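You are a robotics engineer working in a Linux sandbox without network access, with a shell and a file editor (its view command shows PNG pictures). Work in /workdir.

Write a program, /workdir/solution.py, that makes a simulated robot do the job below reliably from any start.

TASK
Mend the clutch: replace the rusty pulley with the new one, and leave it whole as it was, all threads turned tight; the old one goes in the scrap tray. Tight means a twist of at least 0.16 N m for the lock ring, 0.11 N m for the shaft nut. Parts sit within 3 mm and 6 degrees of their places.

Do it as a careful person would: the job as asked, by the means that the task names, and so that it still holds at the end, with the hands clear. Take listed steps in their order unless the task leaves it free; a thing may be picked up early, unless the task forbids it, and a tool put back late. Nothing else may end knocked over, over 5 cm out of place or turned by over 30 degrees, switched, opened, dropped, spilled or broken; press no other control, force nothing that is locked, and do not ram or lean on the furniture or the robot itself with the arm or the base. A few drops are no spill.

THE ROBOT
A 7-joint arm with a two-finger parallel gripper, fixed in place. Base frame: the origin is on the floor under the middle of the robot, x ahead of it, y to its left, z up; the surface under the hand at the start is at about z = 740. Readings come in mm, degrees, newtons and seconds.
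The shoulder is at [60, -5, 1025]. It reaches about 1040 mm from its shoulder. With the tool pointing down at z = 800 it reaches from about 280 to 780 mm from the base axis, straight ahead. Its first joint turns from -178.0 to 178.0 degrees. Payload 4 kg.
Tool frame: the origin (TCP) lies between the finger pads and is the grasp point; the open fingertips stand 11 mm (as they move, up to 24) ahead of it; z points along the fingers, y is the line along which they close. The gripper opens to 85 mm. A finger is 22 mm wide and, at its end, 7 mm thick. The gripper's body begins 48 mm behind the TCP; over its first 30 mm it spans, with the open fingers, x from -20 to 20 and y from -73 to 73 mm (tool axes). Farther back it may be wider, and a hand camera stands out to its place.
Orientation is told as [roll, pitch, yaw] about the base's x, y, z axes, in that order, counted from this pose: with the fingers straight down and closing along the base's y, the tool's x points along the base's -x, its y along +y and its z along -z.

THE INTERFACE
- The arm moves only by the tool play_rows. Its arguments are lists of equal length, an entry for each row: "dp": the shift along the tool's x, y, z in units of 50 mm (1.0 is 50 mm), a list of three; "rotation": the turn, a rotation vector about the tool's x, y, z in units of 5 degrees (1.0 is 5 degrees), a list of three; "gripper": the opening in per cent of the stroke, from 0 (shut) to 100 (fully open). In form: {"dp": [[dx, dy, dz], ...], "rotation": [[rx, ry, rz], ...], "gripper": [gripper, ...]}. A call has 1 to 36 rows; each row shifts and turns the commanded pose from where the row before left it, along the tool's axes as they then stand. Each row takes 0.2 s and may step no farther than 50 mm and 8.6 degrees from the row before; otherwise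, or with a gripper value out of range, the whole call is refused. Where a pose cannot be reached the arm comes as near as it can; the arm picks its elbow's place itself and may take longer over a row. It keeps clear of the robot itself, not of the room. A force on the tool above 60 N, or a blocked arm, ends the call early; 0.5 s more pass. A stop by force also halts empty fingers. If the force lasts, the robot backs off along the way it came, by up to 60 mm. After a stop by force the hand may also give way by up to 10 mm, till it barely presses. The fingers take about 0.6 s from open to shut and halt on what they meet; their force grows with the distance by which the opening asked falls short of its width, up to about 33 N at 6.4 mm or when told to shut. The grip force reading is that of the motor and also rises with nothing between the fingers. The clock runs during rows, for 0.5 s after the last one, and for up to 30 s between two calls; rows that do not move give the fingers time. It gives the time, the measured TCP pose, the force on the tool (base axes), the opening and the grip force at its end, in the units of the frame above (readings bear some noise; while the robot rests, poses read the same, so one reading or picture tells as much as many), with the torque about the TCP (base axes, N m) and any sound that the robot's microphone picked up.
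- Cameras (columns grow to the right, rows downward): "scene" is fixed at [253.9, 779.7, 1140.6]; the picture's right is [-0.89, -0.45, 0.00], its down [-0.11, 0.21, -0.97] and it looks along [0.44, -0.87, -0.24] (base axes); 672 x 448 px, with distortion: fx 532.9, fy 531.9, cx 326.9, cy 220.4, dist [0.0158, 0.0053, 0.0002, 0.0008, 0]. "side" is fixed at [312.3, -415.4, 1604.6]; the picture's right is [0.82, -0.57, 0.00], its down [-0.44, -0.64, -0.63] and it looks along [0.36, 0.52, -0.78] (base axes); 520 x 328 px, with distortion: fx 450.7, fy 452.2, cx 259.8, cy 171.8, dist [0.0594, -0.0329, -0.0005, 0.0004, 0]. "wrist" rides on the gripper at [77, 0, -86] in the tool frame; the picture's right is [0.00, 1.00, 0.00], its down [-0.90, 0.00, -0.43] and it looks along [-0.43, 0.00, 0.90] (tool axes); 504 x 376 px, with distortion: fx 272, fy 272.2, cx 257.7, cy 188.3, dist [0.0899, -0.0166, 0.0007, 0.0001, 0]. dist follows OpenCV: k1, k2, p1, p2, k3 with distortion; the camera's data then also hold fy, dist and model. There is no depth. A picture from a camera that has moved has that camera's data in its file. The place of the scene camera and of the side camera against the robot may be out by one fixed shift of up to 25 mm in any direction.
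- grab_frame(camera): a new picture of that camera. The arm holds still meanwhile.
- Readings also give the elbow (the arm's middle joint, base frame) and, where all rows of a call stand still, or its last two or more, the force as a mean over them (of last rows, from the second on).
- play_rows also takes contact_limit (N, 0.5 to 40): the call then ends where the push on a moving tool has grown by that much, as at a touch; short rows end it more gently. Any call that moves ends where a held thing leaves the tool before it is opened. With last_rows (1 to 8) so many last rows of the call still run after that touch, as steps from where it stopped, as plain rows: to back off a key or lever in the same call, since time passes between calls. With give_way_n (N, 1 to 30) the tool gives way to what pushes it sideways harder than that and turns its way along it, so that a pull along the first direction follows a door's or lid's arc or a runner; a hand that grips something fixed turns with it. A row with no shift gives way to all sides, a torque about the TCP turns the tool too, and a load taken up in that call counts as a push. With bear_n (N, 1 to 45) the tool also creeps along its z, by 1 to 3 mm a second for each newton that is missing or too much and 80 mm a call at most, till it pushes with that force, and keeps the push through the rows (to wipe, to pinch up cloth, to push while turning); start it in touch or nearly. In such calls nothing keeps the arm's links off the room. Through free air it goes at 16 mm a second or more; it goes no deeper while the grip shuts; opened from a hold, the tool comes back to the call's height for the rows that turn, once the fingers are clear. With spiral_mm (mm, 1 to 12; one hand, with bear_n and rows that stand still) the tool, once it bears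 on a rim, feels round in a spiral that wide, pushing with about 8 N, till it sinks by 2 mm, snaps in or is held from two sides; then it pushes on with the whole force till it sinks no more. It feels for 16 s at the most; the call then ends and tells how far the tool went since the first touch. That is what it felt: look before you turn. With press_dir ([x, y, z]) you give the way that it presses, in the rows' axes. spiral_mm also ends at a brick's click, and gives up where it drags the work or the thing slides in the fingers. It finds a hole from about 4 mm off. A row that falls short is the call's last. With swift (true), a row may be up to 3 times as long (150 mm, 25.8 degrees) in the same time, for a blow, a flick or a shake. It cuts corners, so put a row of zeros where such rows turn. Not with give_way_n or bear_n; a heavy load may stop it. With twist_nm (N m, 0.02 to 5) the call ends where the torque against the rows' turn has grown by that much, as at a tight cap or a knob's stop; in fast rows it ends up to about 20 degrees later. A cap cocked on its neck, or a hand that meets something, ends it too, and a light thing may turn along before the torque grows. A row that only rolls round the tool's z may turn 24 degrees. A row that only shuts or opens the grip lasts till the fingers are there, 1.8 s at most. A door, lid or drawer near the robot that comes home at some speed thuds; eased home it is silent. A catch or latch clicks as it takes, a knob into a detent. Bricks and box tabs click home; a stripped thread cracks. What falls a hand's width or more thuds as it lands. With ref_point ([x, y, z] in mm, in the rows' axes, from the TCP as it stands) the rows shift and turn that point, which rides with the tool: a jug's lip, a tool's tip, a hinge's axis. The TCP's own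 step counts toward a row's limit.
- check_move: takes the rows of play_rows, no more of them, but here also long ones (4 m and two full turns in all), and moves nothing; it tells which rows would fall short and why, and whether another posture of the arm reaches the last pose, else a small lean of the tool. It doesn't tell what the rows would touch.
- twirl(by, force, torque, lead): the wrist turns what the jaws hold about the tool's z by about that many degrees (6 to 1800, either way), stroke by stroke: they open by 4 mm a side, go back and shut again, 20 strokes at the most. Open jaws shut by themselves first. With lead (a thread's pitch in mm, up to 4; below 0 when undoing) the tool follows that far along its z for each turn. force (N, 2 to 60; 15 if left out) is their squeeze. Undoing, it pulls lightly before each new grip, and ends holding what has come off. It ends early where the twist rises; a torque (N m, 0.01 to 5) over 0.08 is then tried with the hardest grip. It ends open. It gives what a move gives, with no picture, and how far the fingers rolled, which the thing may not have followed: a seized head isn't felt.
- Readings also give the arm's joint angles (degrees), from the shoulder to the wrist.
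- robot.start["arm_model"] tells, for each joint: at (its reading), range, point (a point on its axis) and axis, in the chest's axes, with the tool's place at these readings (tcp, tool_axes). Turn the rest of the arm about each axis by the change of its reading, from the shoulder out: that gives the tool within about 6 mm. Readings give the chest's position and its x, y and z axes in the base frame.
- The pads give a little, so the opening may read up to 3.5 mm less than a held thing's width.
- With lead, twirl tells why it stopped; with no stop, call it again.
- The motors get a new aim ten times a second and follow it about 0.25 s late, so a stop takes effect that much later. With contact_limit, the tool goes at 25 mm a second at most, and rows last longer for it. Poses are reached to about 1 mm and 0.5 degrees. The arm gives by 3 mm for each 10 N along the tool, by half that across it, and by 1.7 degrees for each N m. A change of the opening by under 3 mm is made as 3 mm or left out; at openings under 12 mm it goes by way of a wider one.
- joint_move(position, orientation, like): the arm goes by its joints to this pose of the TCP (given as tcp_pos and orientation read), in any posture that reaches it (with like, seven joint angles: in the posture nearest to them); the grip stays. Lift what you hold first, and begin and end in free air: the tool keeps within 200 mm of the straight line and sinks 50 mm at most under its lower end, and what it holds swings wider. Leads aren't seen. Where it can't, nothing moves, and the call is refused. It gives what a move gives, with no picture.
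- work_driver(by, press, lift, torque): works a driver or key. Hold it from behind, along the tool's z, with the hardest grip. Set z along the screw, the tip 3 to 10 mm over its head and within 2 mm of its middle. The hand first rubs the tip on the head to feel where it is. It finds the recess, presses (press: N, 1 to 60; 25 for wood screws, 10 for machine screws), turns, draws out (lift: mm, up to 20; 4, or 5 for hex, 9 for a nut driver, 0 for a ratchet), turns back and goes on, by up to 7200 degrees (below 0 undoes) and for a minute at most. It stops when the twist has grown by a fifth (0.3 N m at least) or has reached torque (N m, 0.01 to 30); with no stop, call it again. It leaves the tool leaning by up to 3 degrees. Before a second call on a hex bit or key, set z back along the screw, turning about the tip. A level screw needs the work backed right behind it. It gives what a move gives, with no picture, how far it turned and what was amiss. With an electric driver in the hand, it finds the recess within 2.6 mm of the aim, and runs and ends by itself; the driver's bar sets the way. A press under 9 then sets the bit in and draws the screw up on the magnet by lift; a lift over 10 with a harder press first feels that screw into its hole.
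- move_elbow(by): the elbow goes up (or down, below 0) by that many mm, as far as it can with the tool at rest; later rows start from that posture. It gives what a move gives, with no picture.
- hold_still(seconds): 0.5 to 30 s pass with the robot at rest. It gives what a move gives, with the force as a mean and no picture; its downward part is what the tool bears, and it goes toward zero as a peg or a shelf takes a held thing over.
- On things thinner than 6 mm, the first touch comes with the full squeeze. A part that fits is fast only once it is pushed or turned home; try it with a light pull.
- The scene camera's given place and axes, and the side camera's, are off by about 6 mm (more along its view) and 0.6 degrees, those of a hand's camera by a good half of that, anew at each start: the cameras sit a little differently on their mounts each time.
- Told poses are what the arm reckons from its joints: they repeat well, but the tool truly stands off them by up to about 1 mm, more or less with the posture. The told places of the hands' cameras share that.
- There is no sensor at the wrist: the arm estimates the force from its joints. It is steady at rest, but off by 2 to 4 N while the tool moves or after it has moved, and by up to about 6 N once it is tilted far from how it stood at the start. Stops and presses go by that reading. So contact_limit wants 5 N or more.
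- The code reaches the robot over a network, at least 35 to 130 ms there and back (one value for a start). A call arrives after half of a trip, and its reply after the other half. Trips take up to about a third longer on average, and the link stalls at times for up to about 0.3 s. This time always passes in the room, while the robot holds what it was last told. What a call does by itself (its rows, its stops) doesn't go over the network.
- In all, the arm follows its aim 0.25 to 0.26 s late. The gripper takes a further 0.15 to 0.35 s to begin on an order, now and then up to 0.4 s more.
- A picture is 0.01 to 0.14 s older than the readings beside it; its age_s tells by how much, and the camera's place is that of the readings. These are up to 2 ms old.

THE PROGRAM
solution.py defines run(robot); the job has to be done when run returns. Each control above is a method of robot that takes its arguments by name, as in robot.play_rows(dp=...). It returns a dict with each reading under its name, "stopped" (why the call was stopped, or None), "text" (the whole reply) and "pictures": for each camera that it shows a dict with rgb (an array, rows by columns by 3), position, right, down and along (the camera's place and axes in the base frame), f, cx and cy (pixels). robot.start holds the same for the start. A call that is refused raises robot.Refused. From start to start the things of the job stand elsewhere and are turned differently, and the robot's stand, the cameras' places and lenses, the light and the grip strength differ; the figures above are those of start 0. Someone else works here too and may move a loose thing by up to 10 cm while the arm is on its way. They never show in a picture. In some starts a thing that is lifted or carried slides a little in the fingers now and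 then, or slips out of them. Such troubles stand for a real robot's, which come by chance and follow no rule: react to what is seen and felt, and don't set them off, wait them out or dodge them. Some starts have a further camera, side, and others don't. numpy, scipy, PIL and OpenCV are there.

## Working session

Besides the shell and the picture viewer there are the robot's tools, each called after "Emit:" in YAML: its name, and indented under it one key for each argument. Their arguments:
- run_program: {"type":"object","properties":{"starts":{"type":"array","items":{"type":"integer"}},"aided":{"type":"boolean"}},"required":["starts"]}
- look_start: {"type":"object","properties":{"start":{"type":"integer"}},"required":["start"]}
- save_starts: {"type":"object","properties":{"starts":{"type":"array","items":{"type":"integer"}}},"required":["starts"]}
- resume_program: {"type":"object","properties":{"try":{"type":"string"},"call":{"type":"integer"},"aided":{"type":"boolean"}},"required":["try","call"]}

Start 0 reads:
time_s: 0.0
tcp_pos: [401.5, -173.6, 1145.1]
orientation: [0.0, 0.1, 0.0]
force: [-0.1, 0.0, -0.1]
ft_torque: [-0.01, -0.03, 0.01]
gripper_width: 85.1
gripper_force: 0.0
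joint angles: [-0.9, 9.8, 33.0, 78.7, -5.3, 93.1, -146.8]
elbow: [135.1, -7.0, 1439.1]
chest position: [0.1, -0.0, 1024.8]
chest axes: [[1.0, 0.0004, 0.0], [-0.0004, 1.0, 0.0], [0.0, 0.0, 1.0]]
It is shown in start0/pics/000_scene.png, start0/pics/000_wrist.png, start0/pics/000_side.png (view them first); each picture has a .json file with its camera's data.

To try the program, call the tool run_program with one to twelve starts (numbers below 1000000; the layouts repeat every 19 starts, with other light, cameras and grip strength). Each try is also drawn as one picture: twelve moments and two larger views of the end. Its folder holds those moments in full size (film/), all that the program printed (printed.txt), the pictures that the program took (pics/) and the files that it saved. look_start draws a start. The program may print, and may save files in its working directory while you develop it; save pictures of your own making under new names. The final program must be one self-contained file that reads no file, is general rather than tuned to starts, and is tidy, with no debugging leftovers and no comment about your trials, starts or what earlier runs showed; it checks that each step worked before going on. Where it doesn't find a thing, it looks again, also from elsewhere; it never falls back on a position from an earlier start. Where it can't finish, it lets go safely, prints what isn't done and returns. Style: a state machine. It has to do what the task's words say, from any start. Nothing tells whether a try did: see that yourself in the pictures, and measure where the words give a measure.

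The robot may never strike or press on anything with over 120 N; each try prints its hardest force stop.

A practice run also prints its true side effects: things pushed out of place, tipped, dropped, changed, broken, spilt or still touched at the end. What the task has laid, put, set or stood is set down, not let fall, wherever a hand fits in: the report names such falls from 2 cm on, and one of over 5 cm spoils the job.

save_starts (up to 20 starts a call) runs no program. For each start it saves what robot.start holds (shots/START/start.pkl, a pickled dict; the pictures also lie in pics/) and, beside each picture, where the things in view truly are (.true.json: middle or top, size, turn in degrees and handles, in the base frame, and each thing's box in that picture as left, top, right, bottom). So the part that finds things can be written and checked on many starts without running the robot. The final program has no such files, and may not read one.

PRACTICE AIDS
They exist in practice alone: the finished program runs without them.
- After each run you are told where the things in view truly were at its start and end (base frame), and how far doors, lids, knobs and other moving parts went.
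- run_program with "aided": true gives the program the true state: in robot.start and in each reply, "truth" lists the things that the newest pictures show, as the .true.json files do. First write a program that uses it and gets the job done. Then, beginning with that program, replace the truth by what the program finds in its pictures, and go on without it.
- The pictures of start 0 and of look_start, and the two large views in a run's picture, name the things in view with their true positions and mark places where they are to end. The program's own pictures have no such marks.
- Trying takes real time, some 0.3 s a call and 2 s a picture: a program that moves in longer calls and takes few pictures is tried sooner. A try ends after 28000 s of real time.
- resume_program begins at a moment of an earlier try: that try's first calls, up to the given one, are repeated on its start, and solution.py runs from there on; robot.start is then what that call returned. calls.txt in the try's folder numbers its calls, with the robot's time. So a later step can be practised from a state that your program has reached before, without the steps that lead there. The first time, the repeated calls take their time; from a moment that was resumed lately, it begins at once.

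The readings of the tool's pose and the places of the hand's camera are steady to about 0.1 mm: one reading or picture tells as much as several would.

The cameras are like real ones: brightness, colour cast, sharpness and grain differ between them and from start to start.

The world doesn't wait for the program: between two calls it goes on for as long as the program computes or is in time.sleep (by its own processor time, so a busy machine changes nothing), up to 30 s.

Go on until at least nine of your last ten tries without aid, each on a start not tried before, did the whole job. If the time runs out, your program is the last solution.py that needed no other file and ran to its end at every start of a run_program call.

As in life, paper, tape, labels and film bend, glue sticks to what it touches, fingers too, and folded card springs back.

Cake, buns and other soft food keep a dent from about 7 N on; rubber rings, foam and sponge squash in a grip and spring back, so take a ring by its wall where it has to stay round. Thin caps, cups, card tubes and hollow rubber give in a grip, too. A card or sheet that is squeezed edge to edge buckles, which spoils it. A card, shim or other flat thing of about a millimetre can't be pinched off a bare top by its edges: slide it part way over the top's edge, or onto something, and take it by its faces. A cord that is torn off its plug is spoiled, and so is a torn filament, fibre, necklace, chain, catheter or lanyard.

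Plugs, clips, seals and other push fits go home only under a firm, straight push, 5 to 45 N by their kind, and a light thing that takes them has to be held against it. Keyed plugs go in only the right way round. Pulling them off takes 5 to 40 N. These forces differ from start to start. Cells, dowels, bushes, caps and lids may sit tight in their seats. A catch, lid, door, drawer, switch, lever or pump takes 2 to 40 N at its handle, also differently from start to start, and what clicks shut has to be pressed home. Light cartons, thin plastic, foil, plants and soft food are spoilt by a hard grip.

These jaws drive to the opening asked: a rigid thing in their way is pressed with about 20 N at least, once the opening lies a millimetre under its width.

```bash
cd /workdir; ls -laR . | head -50; cat start0/pics/*.json; nproc; free -g; python3 -V; python3 -c "import cv2, numpy, scipy; print(cv2.__version__, numpy.__version__, scipy.__version__)"; pip list 2>/dev/null
```

```text
.:
total 16
drwxr-xr-x  4 agent agent 4096 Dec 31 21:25 .
drwxr-xr-x 22 root  root  4096 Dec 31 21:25 ..
drwxr-xr-x  2 agent agent 4096 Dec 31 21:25 pics
drwxr-xr-x  3 agent agent 4096 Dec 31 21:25 start0

./pics:
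total 8
drwxr-xr-x 2 agent agent 4096 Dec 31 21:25 .
drwxr-xr-x 4 agent agent 4096 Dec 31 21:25 ..

./start0:
total 12
drwxr-xr-x 3 agent agent 4096 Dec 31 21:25 .
drwxr-xr-x 4 agent agent 4096 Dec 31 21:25 ..
drwxr-xr-x 2 agent agent 4096 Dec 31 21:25 pics

./start0/pics:
total 844
drwxr-xr-x 2 agent agent   4096 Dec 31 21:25 .
drwxr-xr-x 3 agent agent   4096 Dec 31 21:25 ..
-rw-r--r-- 1 agent agent    274 Jan  1  1970 000_scene.json
-rw-r--r-- 1 agent agent 389125 Jan  1  1970 000_scene.png
-rw-r--r-- 1 agent agent    276 Jan  1  1970 000_side.json
-rw-r--r-- 1 agent agent 244072 Jan  1  1970 000_side.png
-rw-r--r-- 1 agent agent    270 Jan  1  1970 000_wrist.json
-rw-r--r-- 1 agent agent 201100 Jan  1  1970 000_wrist.png
{"position": [253.9, 779.7, 1140.6], "right": [-0.8925, -0.4511, 0.0], "down": [-0.1074, 0.2125, -0.9712], "along": [0.4381, -0.8668, -0.2382], "f": 532.9, "cx": 326.9, "cy": 220.4, "fy": 531.9, "dist": [0.0158, 0.0053, 0.0002, 0.0008, 0], "model": "radial", "age_s": 0.088}{"position": [312.3, -415.4, 1604.6], "right": [0.8208, -0.5713, 0.0], "down": [-0.4434, -0.6371, -0.6304], "along": [0.3601, 0.5174, -0.7762], "f": 450.7, "cx": 259.8, "cy": 171.8, "fy": 452.2, "dist": [0.0594, -0.0329, -0.0005, 0.0004, 0], "model": "radial", "age_s": 0.094}{"position": [324.7, -172.6, 1231.6], "right": [0.0011, 1.0, 0.0006], "down": [0.9038, -0.0013, 0.4278], "along": [0.4278, -0.0, -0.9038], "f": 272.0, "cx": 257.7, "cy": 188.3, "fy": 272.2, "dist": [0.0899, -0.0166, 0.0007, 0.0001, 0], "model": "radial", "age_s": 0.095}2
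               total        used        free      shared  buff/cache   available
Mem:               3           0           3           0           0           3
Swap:              0           0           0
Python 3.13.15
4.12.0 2.3.5 1.16.1
```

View /workdir/start0/pics/000_scene.png

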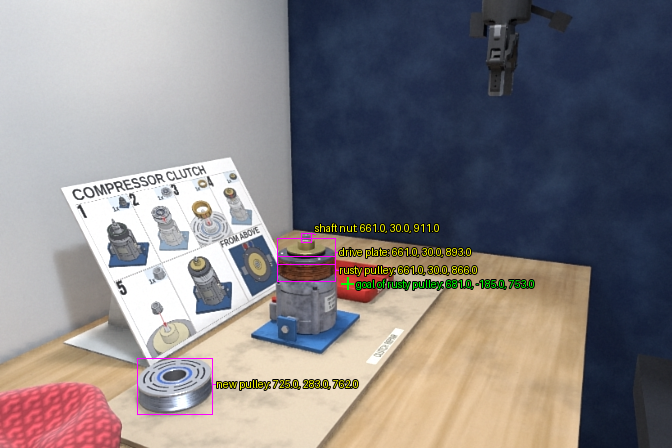

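View /workdir/start0/pics/000_wrist.png

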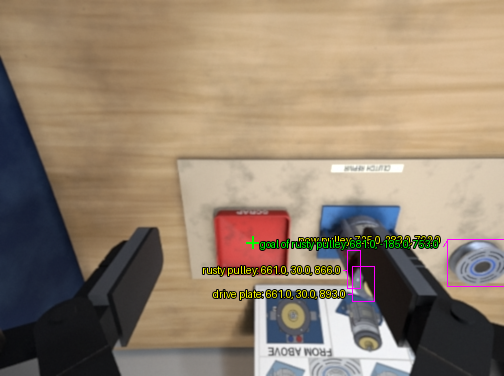

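View /workdir/start0/pics/000_side.png

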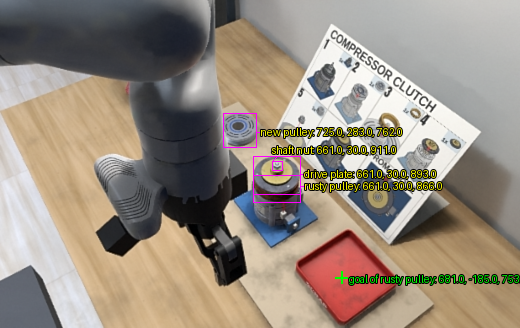

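Emit:
save_starts:
  starts: [0,1,2,3,4,5,6,7,8,9,10,11,12,13,14,15,16,17,18]

```text
shots/0: start.pkl, pics/000_scene.true.json, pics/000_wrist.true.json, pics/000_side.true.json
shots/1: start.pkl, pics/000_scene.true.json, pics/000_wrist.true.json, pics/000_side.true.json
shots/2: start.pkl, pics/000_scene.true.json, pics/000_wrist.true.json, pics/000_side.true.json
shots/3: start.pkl, pics/000_scene.true.json, pics/000_wrist.true.json, pics/000_side.true.json
shots/4: start.pkl, pics/000_scene.true.json, pics/000_wrist.true.json, pics/000_side.true.json
shots/5: start.pkl, pics/000_scene.true.json, pics/000_wrist.true.json, pics/000_side.true.json
shots/6: start.pkl, pics/000_scene.true.json, pics/000_wrist.true.json, pics/000_side.true.json
shots/7: start.pkl, pics/000_scene.true.json, pics/000_wrist.true.json, pics/000_side.true.json
shots/8: start.pkl, pics/000_scene.true.json, pics/000_wrist.true.json, pics/000_side.true.json
shots/9: start.pkl, pics/000_scene.true.json, pics/000_wrist.true.json, pics/000_side.true.json
shots/10: start.pkl, pics/000_scene.true.json, pics/000_wrist.true.json, pics/000_side.true.json
shots/11: start.pkl, pics/000_scene.true.json, pics/000_wrist.true.json, pics/000_side.true.json
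shots/12: start.pkl, pics/000_scene.true.json, pics/000_wrist.true.json, pics/000_side.true.json
shots/13: start.pkl, pics/000_scene.true.json, pics/000_wrist.true.json, pics/000_side.true.json
shots/14: start.pkl, pics/000_scene.true.json, pics/000_wrist.true.json, pics/000_side.true.json
shots/15: start.pkl, pics/000_scene.true.json, pics/000_wrist.true.json, pics/000_side.true.json
shots/16: start.pkl, pics/000_scene.true.json, pics/000_wrist.true.json, pics/000_side.true.json
shots/17: start.pkl, pics/000_scene.true.json, pics/000_wrist.true.json, pics/000_side.true.json
shots/18: start.pkl, pics/000_scene.true.json, pics/000_wrist.true.json, pics/000_side.true.json
```

```bash
cd /workdir; ls shots/0 shots/0/pics; cat shots/0/pics/*.true.json; python3 -c "
import pickle
d=pickle.load(open('shots/0/start.pkl','rb'))
for k,v in d.items():
    if k=='pictures':
        for c,p in v.items(): print(c,{a:(b if a!='rgb' else b.shape) for a,b in p.items()})
    else: print(k,':',v)
"
```

```text
shots/0:
pics
start.pkl

shots/0/pics:
000_scene.json
000_scene.png
000_scene.true.json
000_side.json
000_side.png
000_side.true.json
000_wrist.json
000_wrist.png
000_wrist.true.json
{"time_s": 0.0, "things": [{"name": "new pulley", "centre": [725.0, 283.0, 762.0], "size": [96.0, 96.0, 26.0], "yaw": 34.0, "tilt": 0, "foot_top_z": [749.0, 775.0], "box": [137, 358, 212, 414]}, {"name": "drive plate", "centre": [661.0, 30.0, 893.0], "size": [95.0, 95.0, 27.0], "yaw": -90.0, "tilt": 0, "foot_top_z": [880.0, 907.0], "box": [277, 238, 335, 264]}, {"name": "shaft nut", "centre": [661.0, 30.0, 911.0], "size": [18.0, 18.0, 9.0], "yaw": -90.0, "tilt": 0, "foot_top_z": [907.0, 916.0], "box": [301, 233, 311, 242]}, {"name": "rusty pulley", "centre": [661.0, 30.0, 866.0], "size": [96.0, 96.0,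 26.0], "yaw": -90.0, "tilt": 0, "foot_top_z": [853.0, 879.0], "box": [277, 256, 335, 281]}, {"name": "scrap tray", "top": [681.0, -185.0, 753.0], "size": [140.0, 140.0], "yaw": -90.0}]}{"time_s": 0.0, "things": [{"name": "new pulley", "centre": [725.0, 283.0, 762.0], "size": [96.0, 96.0, 26.0], "yaw": 34.0, "tilt": 0, "foot_top_z": [749.0, 775.0], "box": [223, 113, 256, 147]}, {"name": "drive plate", "centre": [661.0, 30.0, 893.0], "size": [95.0, 95.0, 27.0], "yaw": -90.0, "tilt": 0, "foot_top_z": [880.0, 907.0], "box": [253, 156, 300, 194]}, {"name": "shaft nut", "centre": [661.0, 30.0, 911.0], "size": [18.0, 18.0, 9.0], "yaw": -90.0, "tilt": 0, "foot_top_z": [907.0, 916.0], "box": [272, 161, 282, 170]}, {"name": "rusty pulley", "centre": [661.0, 30.0, 866.0], "size": [96.0, 96.0, 26.0], "yaw": -90.0, "tilt": 0, "foot_top_z": [853.0, 879.0], "box": [253, 175, 300, 202]}, {"name": "scrap tray", "top": [681.0, -185.0, 753.0], "size": [140.0, 140.0], "yaw": -90.0}]}{"time_s": 0.0, "things": [{"name": "new pulley", "centre": [725.0, 283.0, 762.0], "size": [96.0, 96.0, 26.0], "yaw": 34.0, "tilt": 0, "foot_top_z": [749.0, 775.0], "box": [447, 239, 511, 286]}, {"name": "drive plate", "centre": [661.0, 30.0, 893.0], "size": [95.0, 95.0, 27.0], "yaw": -90.0, "tilt": 0, "foot_top_z": [880.0, 907.0], "box": [352, 266, 374, 301]}, {"name": "shaft nut", "centre": [661.0, 30.0, 911.0], "size": [18.0, 18.0, 9.0], "yaw": -90.0, "tilt": 0, "foot_top_z": [907.0, 916.0]}, {"name": "rusty pulley", "centre": [661.0, 30.0, 866.0], "size": [96.0, 96.0, 26.0], "yaw": -90.0, "tilt": 0, "foot_top_z": [853.0, 879.0], "box": [347, 250, 360, 288]}, {"name": "scrap tray", "top": [681.0, -185.0, 753.0], "size": [140.0, 140.0], "yaw": -90.0}]}stopped : None
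text : time_s: 0.0
tcp_pos: [401.5, -173.6, 1145.1]
orientation: [0.0, 0.1, 0.0]
force: [-0.1, 0.0, -0.1]
ft_torque: [-0.01, -0.03, 0.01]
gripper_width: 85.1
gripper_force: 0.0
joint angles: [-0.9, 9.8, 33.0, 78.7, -5.3, 93.1, -146.8]
elbow: [135.1, -7.0, 1439.1]
chest position: [0.1, -0.0, 1024.8]
chest axes: [[1.0, 0.0004, 0.0], [-0.0004, 1.0, 0.0], [0.0, 0.0, 1.0]]
time_s : 0.0
tcp_pos : [401.5, -173.6, 1145.1]
orientation : [0.0, 0.1, 0.0]
force : [-0.1, 0.0, -0.1]
ft_torque : [-0.01, -0.03, 0.01]
gripper_width : 85.1
gripper_force : 0.0
joint angles : [-0.9, 9.8, 33.0, 78.7, -5.3, 93.1, -146.8]
elbow : [135.1, -7.0, 1439.1]
chest position : [0.1, -0.0, 1024.8]
chest axes : [[1.0, 0.0004, 0.0], [-0.0004, 1.0, 0.0], [0.0, 0.0, 1.0]]
scene {'position': array([ 253.9,  779.7, 1140.6]), 'right': array([-0.8925, -0.4511,  0.    ]), 'down': array([-0.1074,  0.2125, -0.9712]), 'along': array([ 0.4381, -0.8668, -0.2382]), 'f': 532.9, 'cx': 326.9, 'cy': 220.4, 'fy': 531.9, 'dist': array([0.0158, 0.0053, 0.0002, 0.0008, 0.    ]), 'model': 'radial', 'age_s': 0.088, 'rgb': (448, 672, 3)}
wrist {'position': array([ 324.7, -172.6, 1231.6]), 'right': array([1.1e-03, 1.0e+00, 6.0e-04]), 'down': array([ 0.9038, -0.0013,  0.4278]), 'along': array([ 0.4278, -0.    , -0.9038]), 'f': 272.0, 'cx': 257.7, 'cy': 188.3, 'fy': 272.2, 'dist': array([ 0.0899, -0.0166,  0.0007,  0.0001,  0.    ]), 'model': 'radial', 'age_s': 0.095, 'rgb': (376, 504, 3)}
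side {'position': array([ 312.3, -415.4, 1604.6]), 'right': array([ 0.8208, -0.5713,  0.    ]), 'down': array([-0.4434, -0.6371, -0.6304]), 'along': array([ 0.3601,  0.5174, -0.7762]), 'f': 450.7, 'cx': 259.8, 'cy': 171.8, 'fy': 452.2, 'dist': array([ 0.0594, -0.0329, -0.0005,  0.0004,  0.    ]), 'model': 'radial', 'age_s': 0.094, 'rgb': (328, 520, 3)}
arm_model : {'at': [-0.87, 9.85, 32.96, 78.69, -5.31, 93.06, -146.83], 'range': [[-175.0, 175.0], [-126.0, 126.0], [-175.0, 175.0], [2.0, 145.0], [-175.0, 175.0], [-117.0, 117.0], [-175.0, 175.0]], 'point': [[60.0, 0.0, -128.4], [59.9, -5.4, 0.0], [95.8, -12.3, 207.3], [135.3, -7.5, 414.0], [313.0, -116.1, 424.3], [401.7, -173.8, 429.9], [401.6, -173.7, 262.4]], 'axis': [[0.0, 0.0, 1.0], [0.0152, 0.9999, 0.0], [-0.171, 0.0026, -0.9853], [0.5488, 0.8308, -0.093], [-0.836, 0.5463, -0.0525], [0.5471, 0.8371, -0.0007], [0.001, 0.0001, 1.0]], 'slides': [False, False, False, False, False, False, False], 'tcp': [401.4, -173.7, 120.4], 'tool_axes': [[-1.0, 0.0, 0.001], [0.0, 1.0, -0.0001], [-0.001, -0.0001, -1.0]]}
```

```bash
cd /workdir; python3 -c "
import pickle,json,glob
for s in range(19):
    d=pickle.load(open(f'shots/{s}/start.pkl','rb'))
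    th={}
    for f in glob.glob(f'shots/{s}/pics/*.true.json'):
        for t in json.load(open(f))['things']: th[t['name']]=t
    print(s,d['tcp_pos'],d['orientation'],d['joint angles'],d['chest position'],{k:v['rgb'].shape for k,v in d['pictures'].items()}, d['pictures']['scene']['position'], d['pictures']['wrist']['f'])
    for n,t in sorted(th.items()): print('    ',n,t.get('centre',t.get('top')),t['size'],t['yaw'],t.get('foot_top_z'))
"
python3 -c "
import cv2,numpy as np
for c in ['scene','wrist','side']:
    ims=[cv2.resize(cv2.imread(f'shots/{s}/pics/000_{c}.png'),(480,330)) for s in range(19)]
    ims.append(ims[0]*0)
    cv2.imwrite(f'/tmp/all_{c}.png',np.vstack([np.hstack(ims[i*4:i*4+4]) for i in range(5)]))
im=cv2.imread('shots/0/pics/000_scene.png')
cv2.imwrite('/tmp/a.png',cv2.resize(im[140:430,50:400],None,fx=4,fy=4,interpolation=cv2.INTER_CUBIC))
"
```

```text
0 [401.5, -173.6, 1145.1] [0.0, 0.1, 0.0] [-0.9, 9.8, 33.0, 78.7, -5.3, 93.1, -146.8] [0.1, -0.0, 1024.8] {'scene': (448, 672, 3), 'wrist': (376, 504, 3), 'side': (328, 520, 3)} [ 253.9  779.7 1140.6] 272.0
     drive plate [661.0, 30.0, 893.0] [95.0, 95.0, 27.0] -90.0 [880.0, 907.0]
     new pulley [725.0, 283.0, 762.0] [96.0, 96.0, 26.0] 34.0 [749.0, 775.0]
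     rusty pulley [661.0, 30.0, 866.0] [96.0, 96.0, 26.0] -90.0 [853.0, 879.0]
     scrap tray [681.0, -185.0, 753.0] [140.0, 140.0] -90.0 None
     shaft nut [661.0, 30.0, 911.0] [18.0, 18.0, 9.0] -90.0 [907.0, 916.0]
1 [270.3, -261.9, 1180.1] [0.0, -0.1, -0.1] [-28.9, 2.9, 24.6, 79.1, -1.3, 98.2, -126.9] [0.2, 0.0, 1024.6] {'scene': (448, 672, 3), 'wrist': (376, 504, 3), 'side': (328, 520, 3)} [ 255.6  606.4 1389.3] 272.0
     drive plate [711.0, -20.0, 893.0] [95.0, 95.0, 27.0] -90.0 [880.0, 907.0]
     new pulley [772.0, 136.0, 762.0] [96.0, 96.0, 26.0] -21.0 [749.0, 775.0]
     rusty pulley [711.0, -20.0, 866.0] [96.0, 96.0, 26.0] -90.0 [853.0, 879.0]
     scrap tray [731.0, -235.0, 753.0] [140.0, 140.0] -90.0 None
     shaft nut [711.0, -20.0, 911.0] [18.0, 18.0, 9.0] -90.0 [907.0, 916.0]
2 [324.4, -293.5, 1101.0] [0.1, 0.0, 0.0] [-47.4, 11.3, 1.0, 83.7, -0.2, 85.2, -131.6] [-0.0, 0.1, 1024.8] {'scene': (448, 672, 3), 'wrist': (376, 504, 3), 'side': (328, 520, 3)} [  31.4  562.7 1261.3] 272.0
     drive plate [711.0, -20.0, 893.0] [95.0, 95.0, 27.0] -90.0 [880.0, 907.0]
     new pulley [783.0, 229.0, 762.0] [96.0, 96.0, 26.0] 166.0 [749.0, 775.0]
     rusty pulley [711.0, -20.0, 866.0] [96.0, 96.0, 26.0] -90.0 [853.0, 879.0]
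     scrap tray [731.0, -235.0, 753.0] [140.0, 140.0] -90.0 None
     shaft nut [711.0, -20.0, 911.0] [18.0, 18.0, 9.0] -90.0 [907.0, 916.0]
3 [457.9, 264.0, 1077.3] [0.0, 0.0, 0.0] [24.2, 23.9, -14.9, 71.2, 6.0, 85.7, 141.6] [0.2, -0.0, 1024.8] {'scene': (448, 672, 3), 'wrist': (376, 504, 3), 'side': (328, 520, 3)} [ 363.5  826.1 1137.9] 272.0
     clutch repair board [646.0, 80.0, 744.0] [710.0, 290.0, 9.0] -90.0 [740.0, 749.0]
     drive plate [661.0, 80.0, 893.0] [95.0, 95.0, 27.0] -90.0 [880.0, 907.0]
     new pulley [698.0, 293.0, 762.0] [96.0, 96.0, 26.0] -107.0 [749.0, 775.0]
     rusty pulley [661.0, 80.0, 866.0] [96.0, 96.0, 26.0] -90.0 [853.0, 879.0]
     scrap tray [681.0, -135.0, 753.0] [140.0, 140.0] -90.0 None
     shaft nut [661.0, 80.0, 911.0] [18.0, 18.0, 9.0] -90.0 [907.0, 916.0]
     small compressor [661.0, 80.0, 833.0] [150.0, 130.0, 168.0] -90.0 [749.0, 916.0]
4 [412.9, -96.4, 1176.6] [0.0, -0.1, 0.0] [23.9, 8.5, 48.5, 75.8, -6.4, 98.4, -156.7] [-0.2, 0.0, 1024.7] {'scene': (448, 672, 3), 'wrist': (376, 504, 3), 'side': (328, 520, 3)} [ 114.3  389.4 1446.2] 272.0
     drive plate [611.0, -120.0, 893.0] [95.0, 95.0, 27.0] -90.0 [880.0, 907.0]
     new pulley [660.0, 114.0, 762.0] [96.0, 96.0, 26.0] 131.0 [749.0, 775.0]
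     rusty pulley [611.0, -120.0, 866.0] [96.0, 96.0, 26.0] -90.0 [853.0, 879.0]
     scrap tray [631.0, -335.0, 753.0] [140.0, 140.0] -90.0 None
     shaft nut [611.0, -120.0, 911.0] [18.0, 18.0, 9.0] -90.0 [907.0, 916.0]
     small compressor [611.0, -120.0, 833.0] [150.0, 130.0, 168.0] -90.0 [749.0, 916.0]
5 [371.5, -58.8, 1182.6] [0.0, -0.1, 0.1] [-1.9, 0.6, 9.3, 80.9, -0.1, 98.5, -168.8] [-0.1, -0.1, 1024.8] {'scene': (448, 672, 3), 'wrist': (376, 504, 3), 'side': (328, 520, 3)} [ 272.7  782.3 1281.4] 272.0
     drive plate [661.0, 80.0, 893.0] [95.0, 95.0, 27.0] -90.0 [880.0, 907.0]
     new pulley [713.0, 305.0, 762.0] [96.0, 96.0, 26.0] 126.0 [749.0, 775.0]
     rusty pulley [661.0, 80.0, 866.0] [96.0, 96.0, 26.0] -90.0 [853.0, 879.0]
     scrap tray [681.0, -135.0, 753.0] [140.0, 140.0] -90.0 None
     shaft nut [661.0, 80.0, 911.0] [18.0, 18.0, 9.0] -90.0 [907.0, 916.0]
6 [349.5, 138.9, 1188.7] [0.0, 0.0, 0.1] [25.6, 1.5, 0.3, 78.8, 0.0, 99.7, 154.8] [-0.0, -0.0, 1025.0] {'scene': (448, 672, 3), 'wrist': (376, 504, 3), 'side': (328, 520, 3)} [ 226.9  706.6 1152.6] 272.0
     drive plate [661.0, 30.0, 893.0] [95.0, 95.0, 27.0] -90.0 [880.0, 907.0]
     new pulley [591.0, 187.0, 762.0] [96.0, 96.0, 26.0] 126.0 [749.0, 775.0]
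     rusty pulley [661.0, 30.0, 866.0] [96.0, 96.0, 26.0] -90.0 [853.0, 879.0]
     scrap tray [681.0, -185.0, 753.0] [140.0, 140.0] -90.0 None
     shaft nut [661.0, 30.0, 911.0] [18.0, 18.0, 9.0] -90.0 [907.0, 916.0]
7 [331.7, 177.9, 1147.0] [0.1, 0.0, 0.1] [23.3, 1.7, -10.0, 86.3, 0.2, 92.0, 146.8] [-0.1, 0.1, 1024.7] {'scene': (448, 672, 3), 'wrist': (376, 504, 3), 'side': (328, 520, 3)} [  88.   572.7 1439.5] 272.0
     drive plate [661.0, 80.0, 893.0] [95.0, 95.0, 27.0] -90.0 [880.0, 907.0]
     new pulley [667.0, 312.0, 762.0] [96.0, 96.0, 26.0] 4.0 [749.0, 775.0]
     rusty pulley [661.0, 80.0, 866.0] [96.0, 96.0, 26.0] -90.0 [853.0, 879.0]
     scrap tray [681.0, -135.0, 753.0] [140.0, 140.0] -90.0 None
     shaft nut [661.0, 80.0, 911.0] [18.0, 18.0, 9.0] -90.0 [907.0, 916.0]
8 [318.7, -200.1, 1199.1] [0.0, -0.1, 0.1] [-6.6, 2.0, 33.4, 76.7, -1.2, 101.6, -140.1] [0.2, -0.1, 1024.7] {'scene': (448, 672, 3), 'wrist': (376, 504, 3), 'side': (328, 520, 3)} [ 202.6  596.7 1369.8] 272.0
     drive plate [611.0, -20.0, 893.0] [95.0, 95.0, 27.0] -90.0 [880.0, 907.0]
     new pulley [678.0, 170.0, 762.0] [96.0, 96.0, 26.0] -45.0 [749.0, 775.0]
     rusty pulley [611.0, -20.0, 866.0] [96.0, 96.0, 26.0] -90.0 [853.0, 879.0]
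     scrap tray [631.0, -235.0, 753.0] [140.0, 140.0] -90.0 None
     shaft nut [611.0, -20.0, 911.0] [18.0, 18.0, 9.0] -90.0 [907.0, 916.0]
9 [376.2, 5.4, 1203.6] [0.0, 0.0, 0.0] [106.7, -21.1, 74.3, 77.9, 21.3, 106.9, 153.0] [0.0, -0.2, 1024.9] {'scene': (448, 672, 3), 'wrist': (376, 504, 3), 'side': (328, 520, 3)} [ 111.8  612.6 1307.1] 272.0
     drive plate [661.0, 30.0, 893.0] [95.0, 95.0, 27.0] -90.0 [880.0, 907.0]
     new pulley [632.0, 268.0, 762.0] [96.0, 96.0, 26.0] -178.0 [749.0, 775.0]
     rusty pulley [661.0, 30.0, 866.0] [96.0, 96.0, 26.0] -90.0 [853.0, 879.0]
     scrap tray [681.0, -185.0, 753.0] [140.0, 140.0] -90.0 None
     shaft nut [661.0, 30.0, 911.0] [18.0, 18.0, 9.0] -90.0 [907.0, 916.0]
10 [427.0, 170.5, 1193.5] [0.0, 0.0, -0.1] [6.0, 15.4, -27.9, 63.2, 7.4, 103.0, 148.5] [-0.1, -0.1, 1024.8] {'scene': (448, 672, 3), 'wrist': (376, 504, 3), 'side': (328, 520, 3)} [ 197.9  684.2 1294.8] 272.0
     drive plate [661.0, 130.0, 893.0] [95.0, 95.0, 27.0] -90.0 [880.0, 907.0]
     new pulley [714.0, 284.0, 762.0] [96.0, 96.0, 26.0] -108.0 [749.0, 775.0]
     rusty pulley [661.0, 130.0, 866.0] [96.0, 96.0, 26.0] -90.0 [853.0, 879.0]
     scrap tray [681.0, -85.0, 753.0] [140.0, 140.0] -90.0 None
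     shaft nut [661.0, 130.0, 911.0] [18.0, 18.0, 9.0] -90.0 [907.0, 916.0]
11 [418.7, -190.0, 1118.8] [0.0, 0.0, 0.1] [-4.9, 13.1, 30.8, 79.6, -6.7, 89.1, -144.8] [-0.1, 0.1, 1024.9] {'scene': (448, 672, 3), 'wrist': (376, 504, 3), 'side': (328, 520, 3)} [  71.4  683.2 1126.8] 272.0
     drive plate [611.0, 30.0, 893.0] [95.0, 95.0, 27.0] -90.0 [880.0, 907.0]
     new pulley [640.0, 276.0, 762.0] [96.0, 96.0, 26.0] 124.0 [749.0, 775.0]
     rusty pulley [611.0, 30.0, 866.0] [96.0, 96.0, 26.0] -90.0 [853.0, 879.0]
     scrap tray [631.0, -185.0, 763.0] [150.0, 150.0, 28.0] -90.0 [749.0, 777.0]
     shaft nut [611.0, 30.0, 911.0] [18.0, 18.0, 9.0] -90.0 [907.0, 916.0]
     small compressor [611.0, 30.0, 833.0] [150.0, 130.0, 168.0] -90.0 [749.0, 916.0]
12 [376.4, -3.2, 1130.8] [0.0, -0.1, 0.1] [-114.4, -29.2, -70.7, 89.3, -27.9, 99.9, -138.9] [-0.1, 0.0, 1024.9] {'scene': (448, 672, 3), 'wrist': (376, 504, 3), 'side': (328, 520, 3)} [  74.6  445.  1226.7] 272.0
     drive plate [611.0, -120.0, 893.0] [95.0, 95.0, 27.0] -90.0 [880.0, 907.0]
     new pulley [625.0, 67.0, 762.0] [96.0, 96.0, 26.0] 71.0 [749.0, 775.0]
     rusty pulley [611.0, -120.0, 866.0] [96.0, 96.0, 26.0] -90.0 [853.0, 879.0]
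     scrap tray [631.0, -335.0, 753.0] [140.0, 140.0] -90.0 None
     shaft nut [611.0, -120.0, 911.0] [18.0, 18.0, 9.0] -90.0 [907.0, 916.0]
     small compressor [611.0, -120.0, 833.0] [150.0, 130.0, 168.0] -90.0 [749.0, 916.0]
13 [373.1, 51.0, 1177.2] [0.1, 0.0, 0.0] [115.2, -24.2, 71.9, 83.3, 23.6, 103.3, 140.9] [0.1, 0.2, 1024.9] {'scene': (448, 672, 3), 'wrist': (376, 504, 3), 'side': (328, 520, 3)} [ 141.3  576.3 1234. ] 272.0
     drive plate [711.0, -20.0, 893.0] [95.0, 95.0, 27.0] -90.0 [880.0, 907.0]
     new pulley [704.0, 168.0, 762.0] [96.0, 96.0, 26.0] -117.0 [749.0, 775.0]
     rusty pulley [711.0, -20.0, 866.0] [96.0, 96.0, 26.0] -90.0 [853.0, 879.0]
     scrap tray [731.0, -235.0, 753.0] [140.0, 140.0] -90.0 None
     shaft nut [711.0, -20.0, 911.0] [18.0, 18.0, 9.0] -90.0 [907.0, 916.0]
14 [302.7, 223.2, 1181.4] [0.0, 0.0, 0.0] [42.4, 2.5, 0.0, 79.1, 0.0, 98.4, 137.7] [0.0, -0.1, 1024.9] {'scene': (448, 672, 3), 'wrist': (376, 504, 3), 'side': (328, 520, 3)} [  64.6  749.1 1243.4] 272.0
     drive plate [661.0, 180.0, 893.0] [95.0, 95.0, 27.0] -90.0 [880.0, 907.0]
     new pulley [739.0, 347.0, 762.0] [96.0, 96.0, 26.0] -19.0 [749.0, 775.0]
     rusty pulley [661.0, 180.0, 866.0] [96.0, 96.0, 26.0] -90.0 [853.0, 879.0]
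     scrap tray [681.0, -35.0, 753.0] [140.0, 140.0] -90.0 None
     shaft nut [661.0, 180.0, 911.0] [18.0, 18.0, 9.0] -90.0 [907.0, 916.0]
15 [249.7, 281.3, 1168.8] [0.0, 0.1, 0.1] [57.5, 3.6, 1.9, 80.3, -0.1, 96.2, 124.5] [0.1, 0.1, 1024.7] {'scene': (448, 672, 3), 'wrist': (376, 504, 3), 'side': (328, 520, 3)} [ 118.7  762.2 1234.5] 272.0
     drive plate [611.0, 80.0, 893.0] [95.0, 95.0, 27.0] -90.0 [880.0, 907.0]
     new pulley [659.0, 302.0, 762.0] [96.0, 96.0, 26.0] -3.0 [749.0, 775.0]
     rusty pulley [611.0, 80.0, 866.0] [96.0, 96.0, 26.0] -90.0 [853.0, 879.0]
     scrap tray [631.0, -135.0, 753.0] [140.0, 140.0] -90.0 None
     shaft nut [611.0, 80.0, 911.0] [18.0, 18.0, 9.0] -90.0 [907.0, 916.0]
16 [391.8, -240.8, 1189.3] [0.0, 0.0, 0.1] [-28.4, 14.0, 11.2, 64.1, -2.8, 102.1, -141.2] [-0.2, 0.0, 1024.9] {'scene': (448, 672, 3), 'wrist': (376, 504, 3), 'side': (328, 520, 3)} [ 229.4  520.8 1408.8] 272.0
     drive plate [661.0, -20.0, 893.0] [95.0, 95.0, 27.0] -90.0 [880.0, 907.0]
     new pulley [646.0, 164.0, 762.0] [96.0, 96.0, 26.0] 177.0 [749.0, 775.0]
     rusty pulley [661.0, -20.0, 866.0] [96.0, 96.0, 26.0] -90.0 [853.0, 879.0]
     scrap tray [681.0, -235.0, 753.0] [140.0, 140.0] -90.0 None
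     shaft nut [661.0, -20.0, 911.0] [18.0, 18.0, 9.0] -90.0 [907.0, 916.0]
17 [438.2, 139.7, 1099.6] [0.0, 0.1, 0.0] [-20.4, 21.3, -59.7, 81.1, 18.2, 87.9, 141.9] [0.1, 0.0, 1024.8] {'scene': (448, 672, 3), 'wrist': (376, 504, 3), 'side': (328, 520, 3)} [  94.   857.6 1110.2] 272.0
     clutch repair board [596.0, 180.0, 744.0] [710.0, 290.0, 9.0] -90.0 [740.0, 749.0]
     drive plate [611.0, 180.0, 893.0] [95.0, 95.0, 27.0] -90.0 [880.0, 907.0]
     new pulley [573.0, 407.0, 762.0] [96.0, 96.0, 26.0] -56.0 [749.0, 775.0]
     rusty pulley [611.0, 180.0, 866.0] [96.0, 96.0, 26.0] -90.0 [853.0, 879.0]
     scrap tray [631.0, -35.0, 763.0] [150.0, 150.0, 28.0] -90.0 [749.0, 777.0]
     shaft nut [611.0, 180.0, 911.0] [18.0, 18.0, 9.0] -90.0 [907.0, 916.0]
     small compressor [611.0, 180.0, 833.0] [150.0, 130.0, 168.0] -90.0 [749.0, 916.0]
18 [450.5, 93.6, 1123.2] [0.1, -0.1, -0.1] [-29.2, 22.3, -64.9, 77.4, 20.1, 92.4, 146.9] [0.1, 0.0, 1024.7] {'scene': (448, 672, 3), 'wrist': (376, 504, 3), 'side': (328, 520, 3)} [ 244.1  683.9 1207.5] 272.0
     clutch repair board [596.0, -20.0, 744.0] [710.0, 290.0, 9.0] -90.0 [740.0, 749.0]
     drive plate [611.0, -20.0, 893.0] [95.0, 95.0, 27.0] -90.0 [880.0, 907.0]
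     new pulley [683.0, 193.0, 762.0] [96.0, 96.0, 26.0] -112.0 [749.0, 775.0]
     rusty pulley [611.0, -20.0, 866.0] [96.0, 96.0, 26.0] -90.0 [853.0, 879.0]
     scrap tray [631.0, -235.0, 753.0] [140.0, 140.0] -90.0 None
     shaft nut [611.0, -20.0, 911.0] [18.0, 18.0, 9.0] -90.0 [907.0, 916.0]
     small compressor [611.0, -20.0, 833.0] [150.0, 130.0, 168.0] -90.0 [749.0, 916.0]
```

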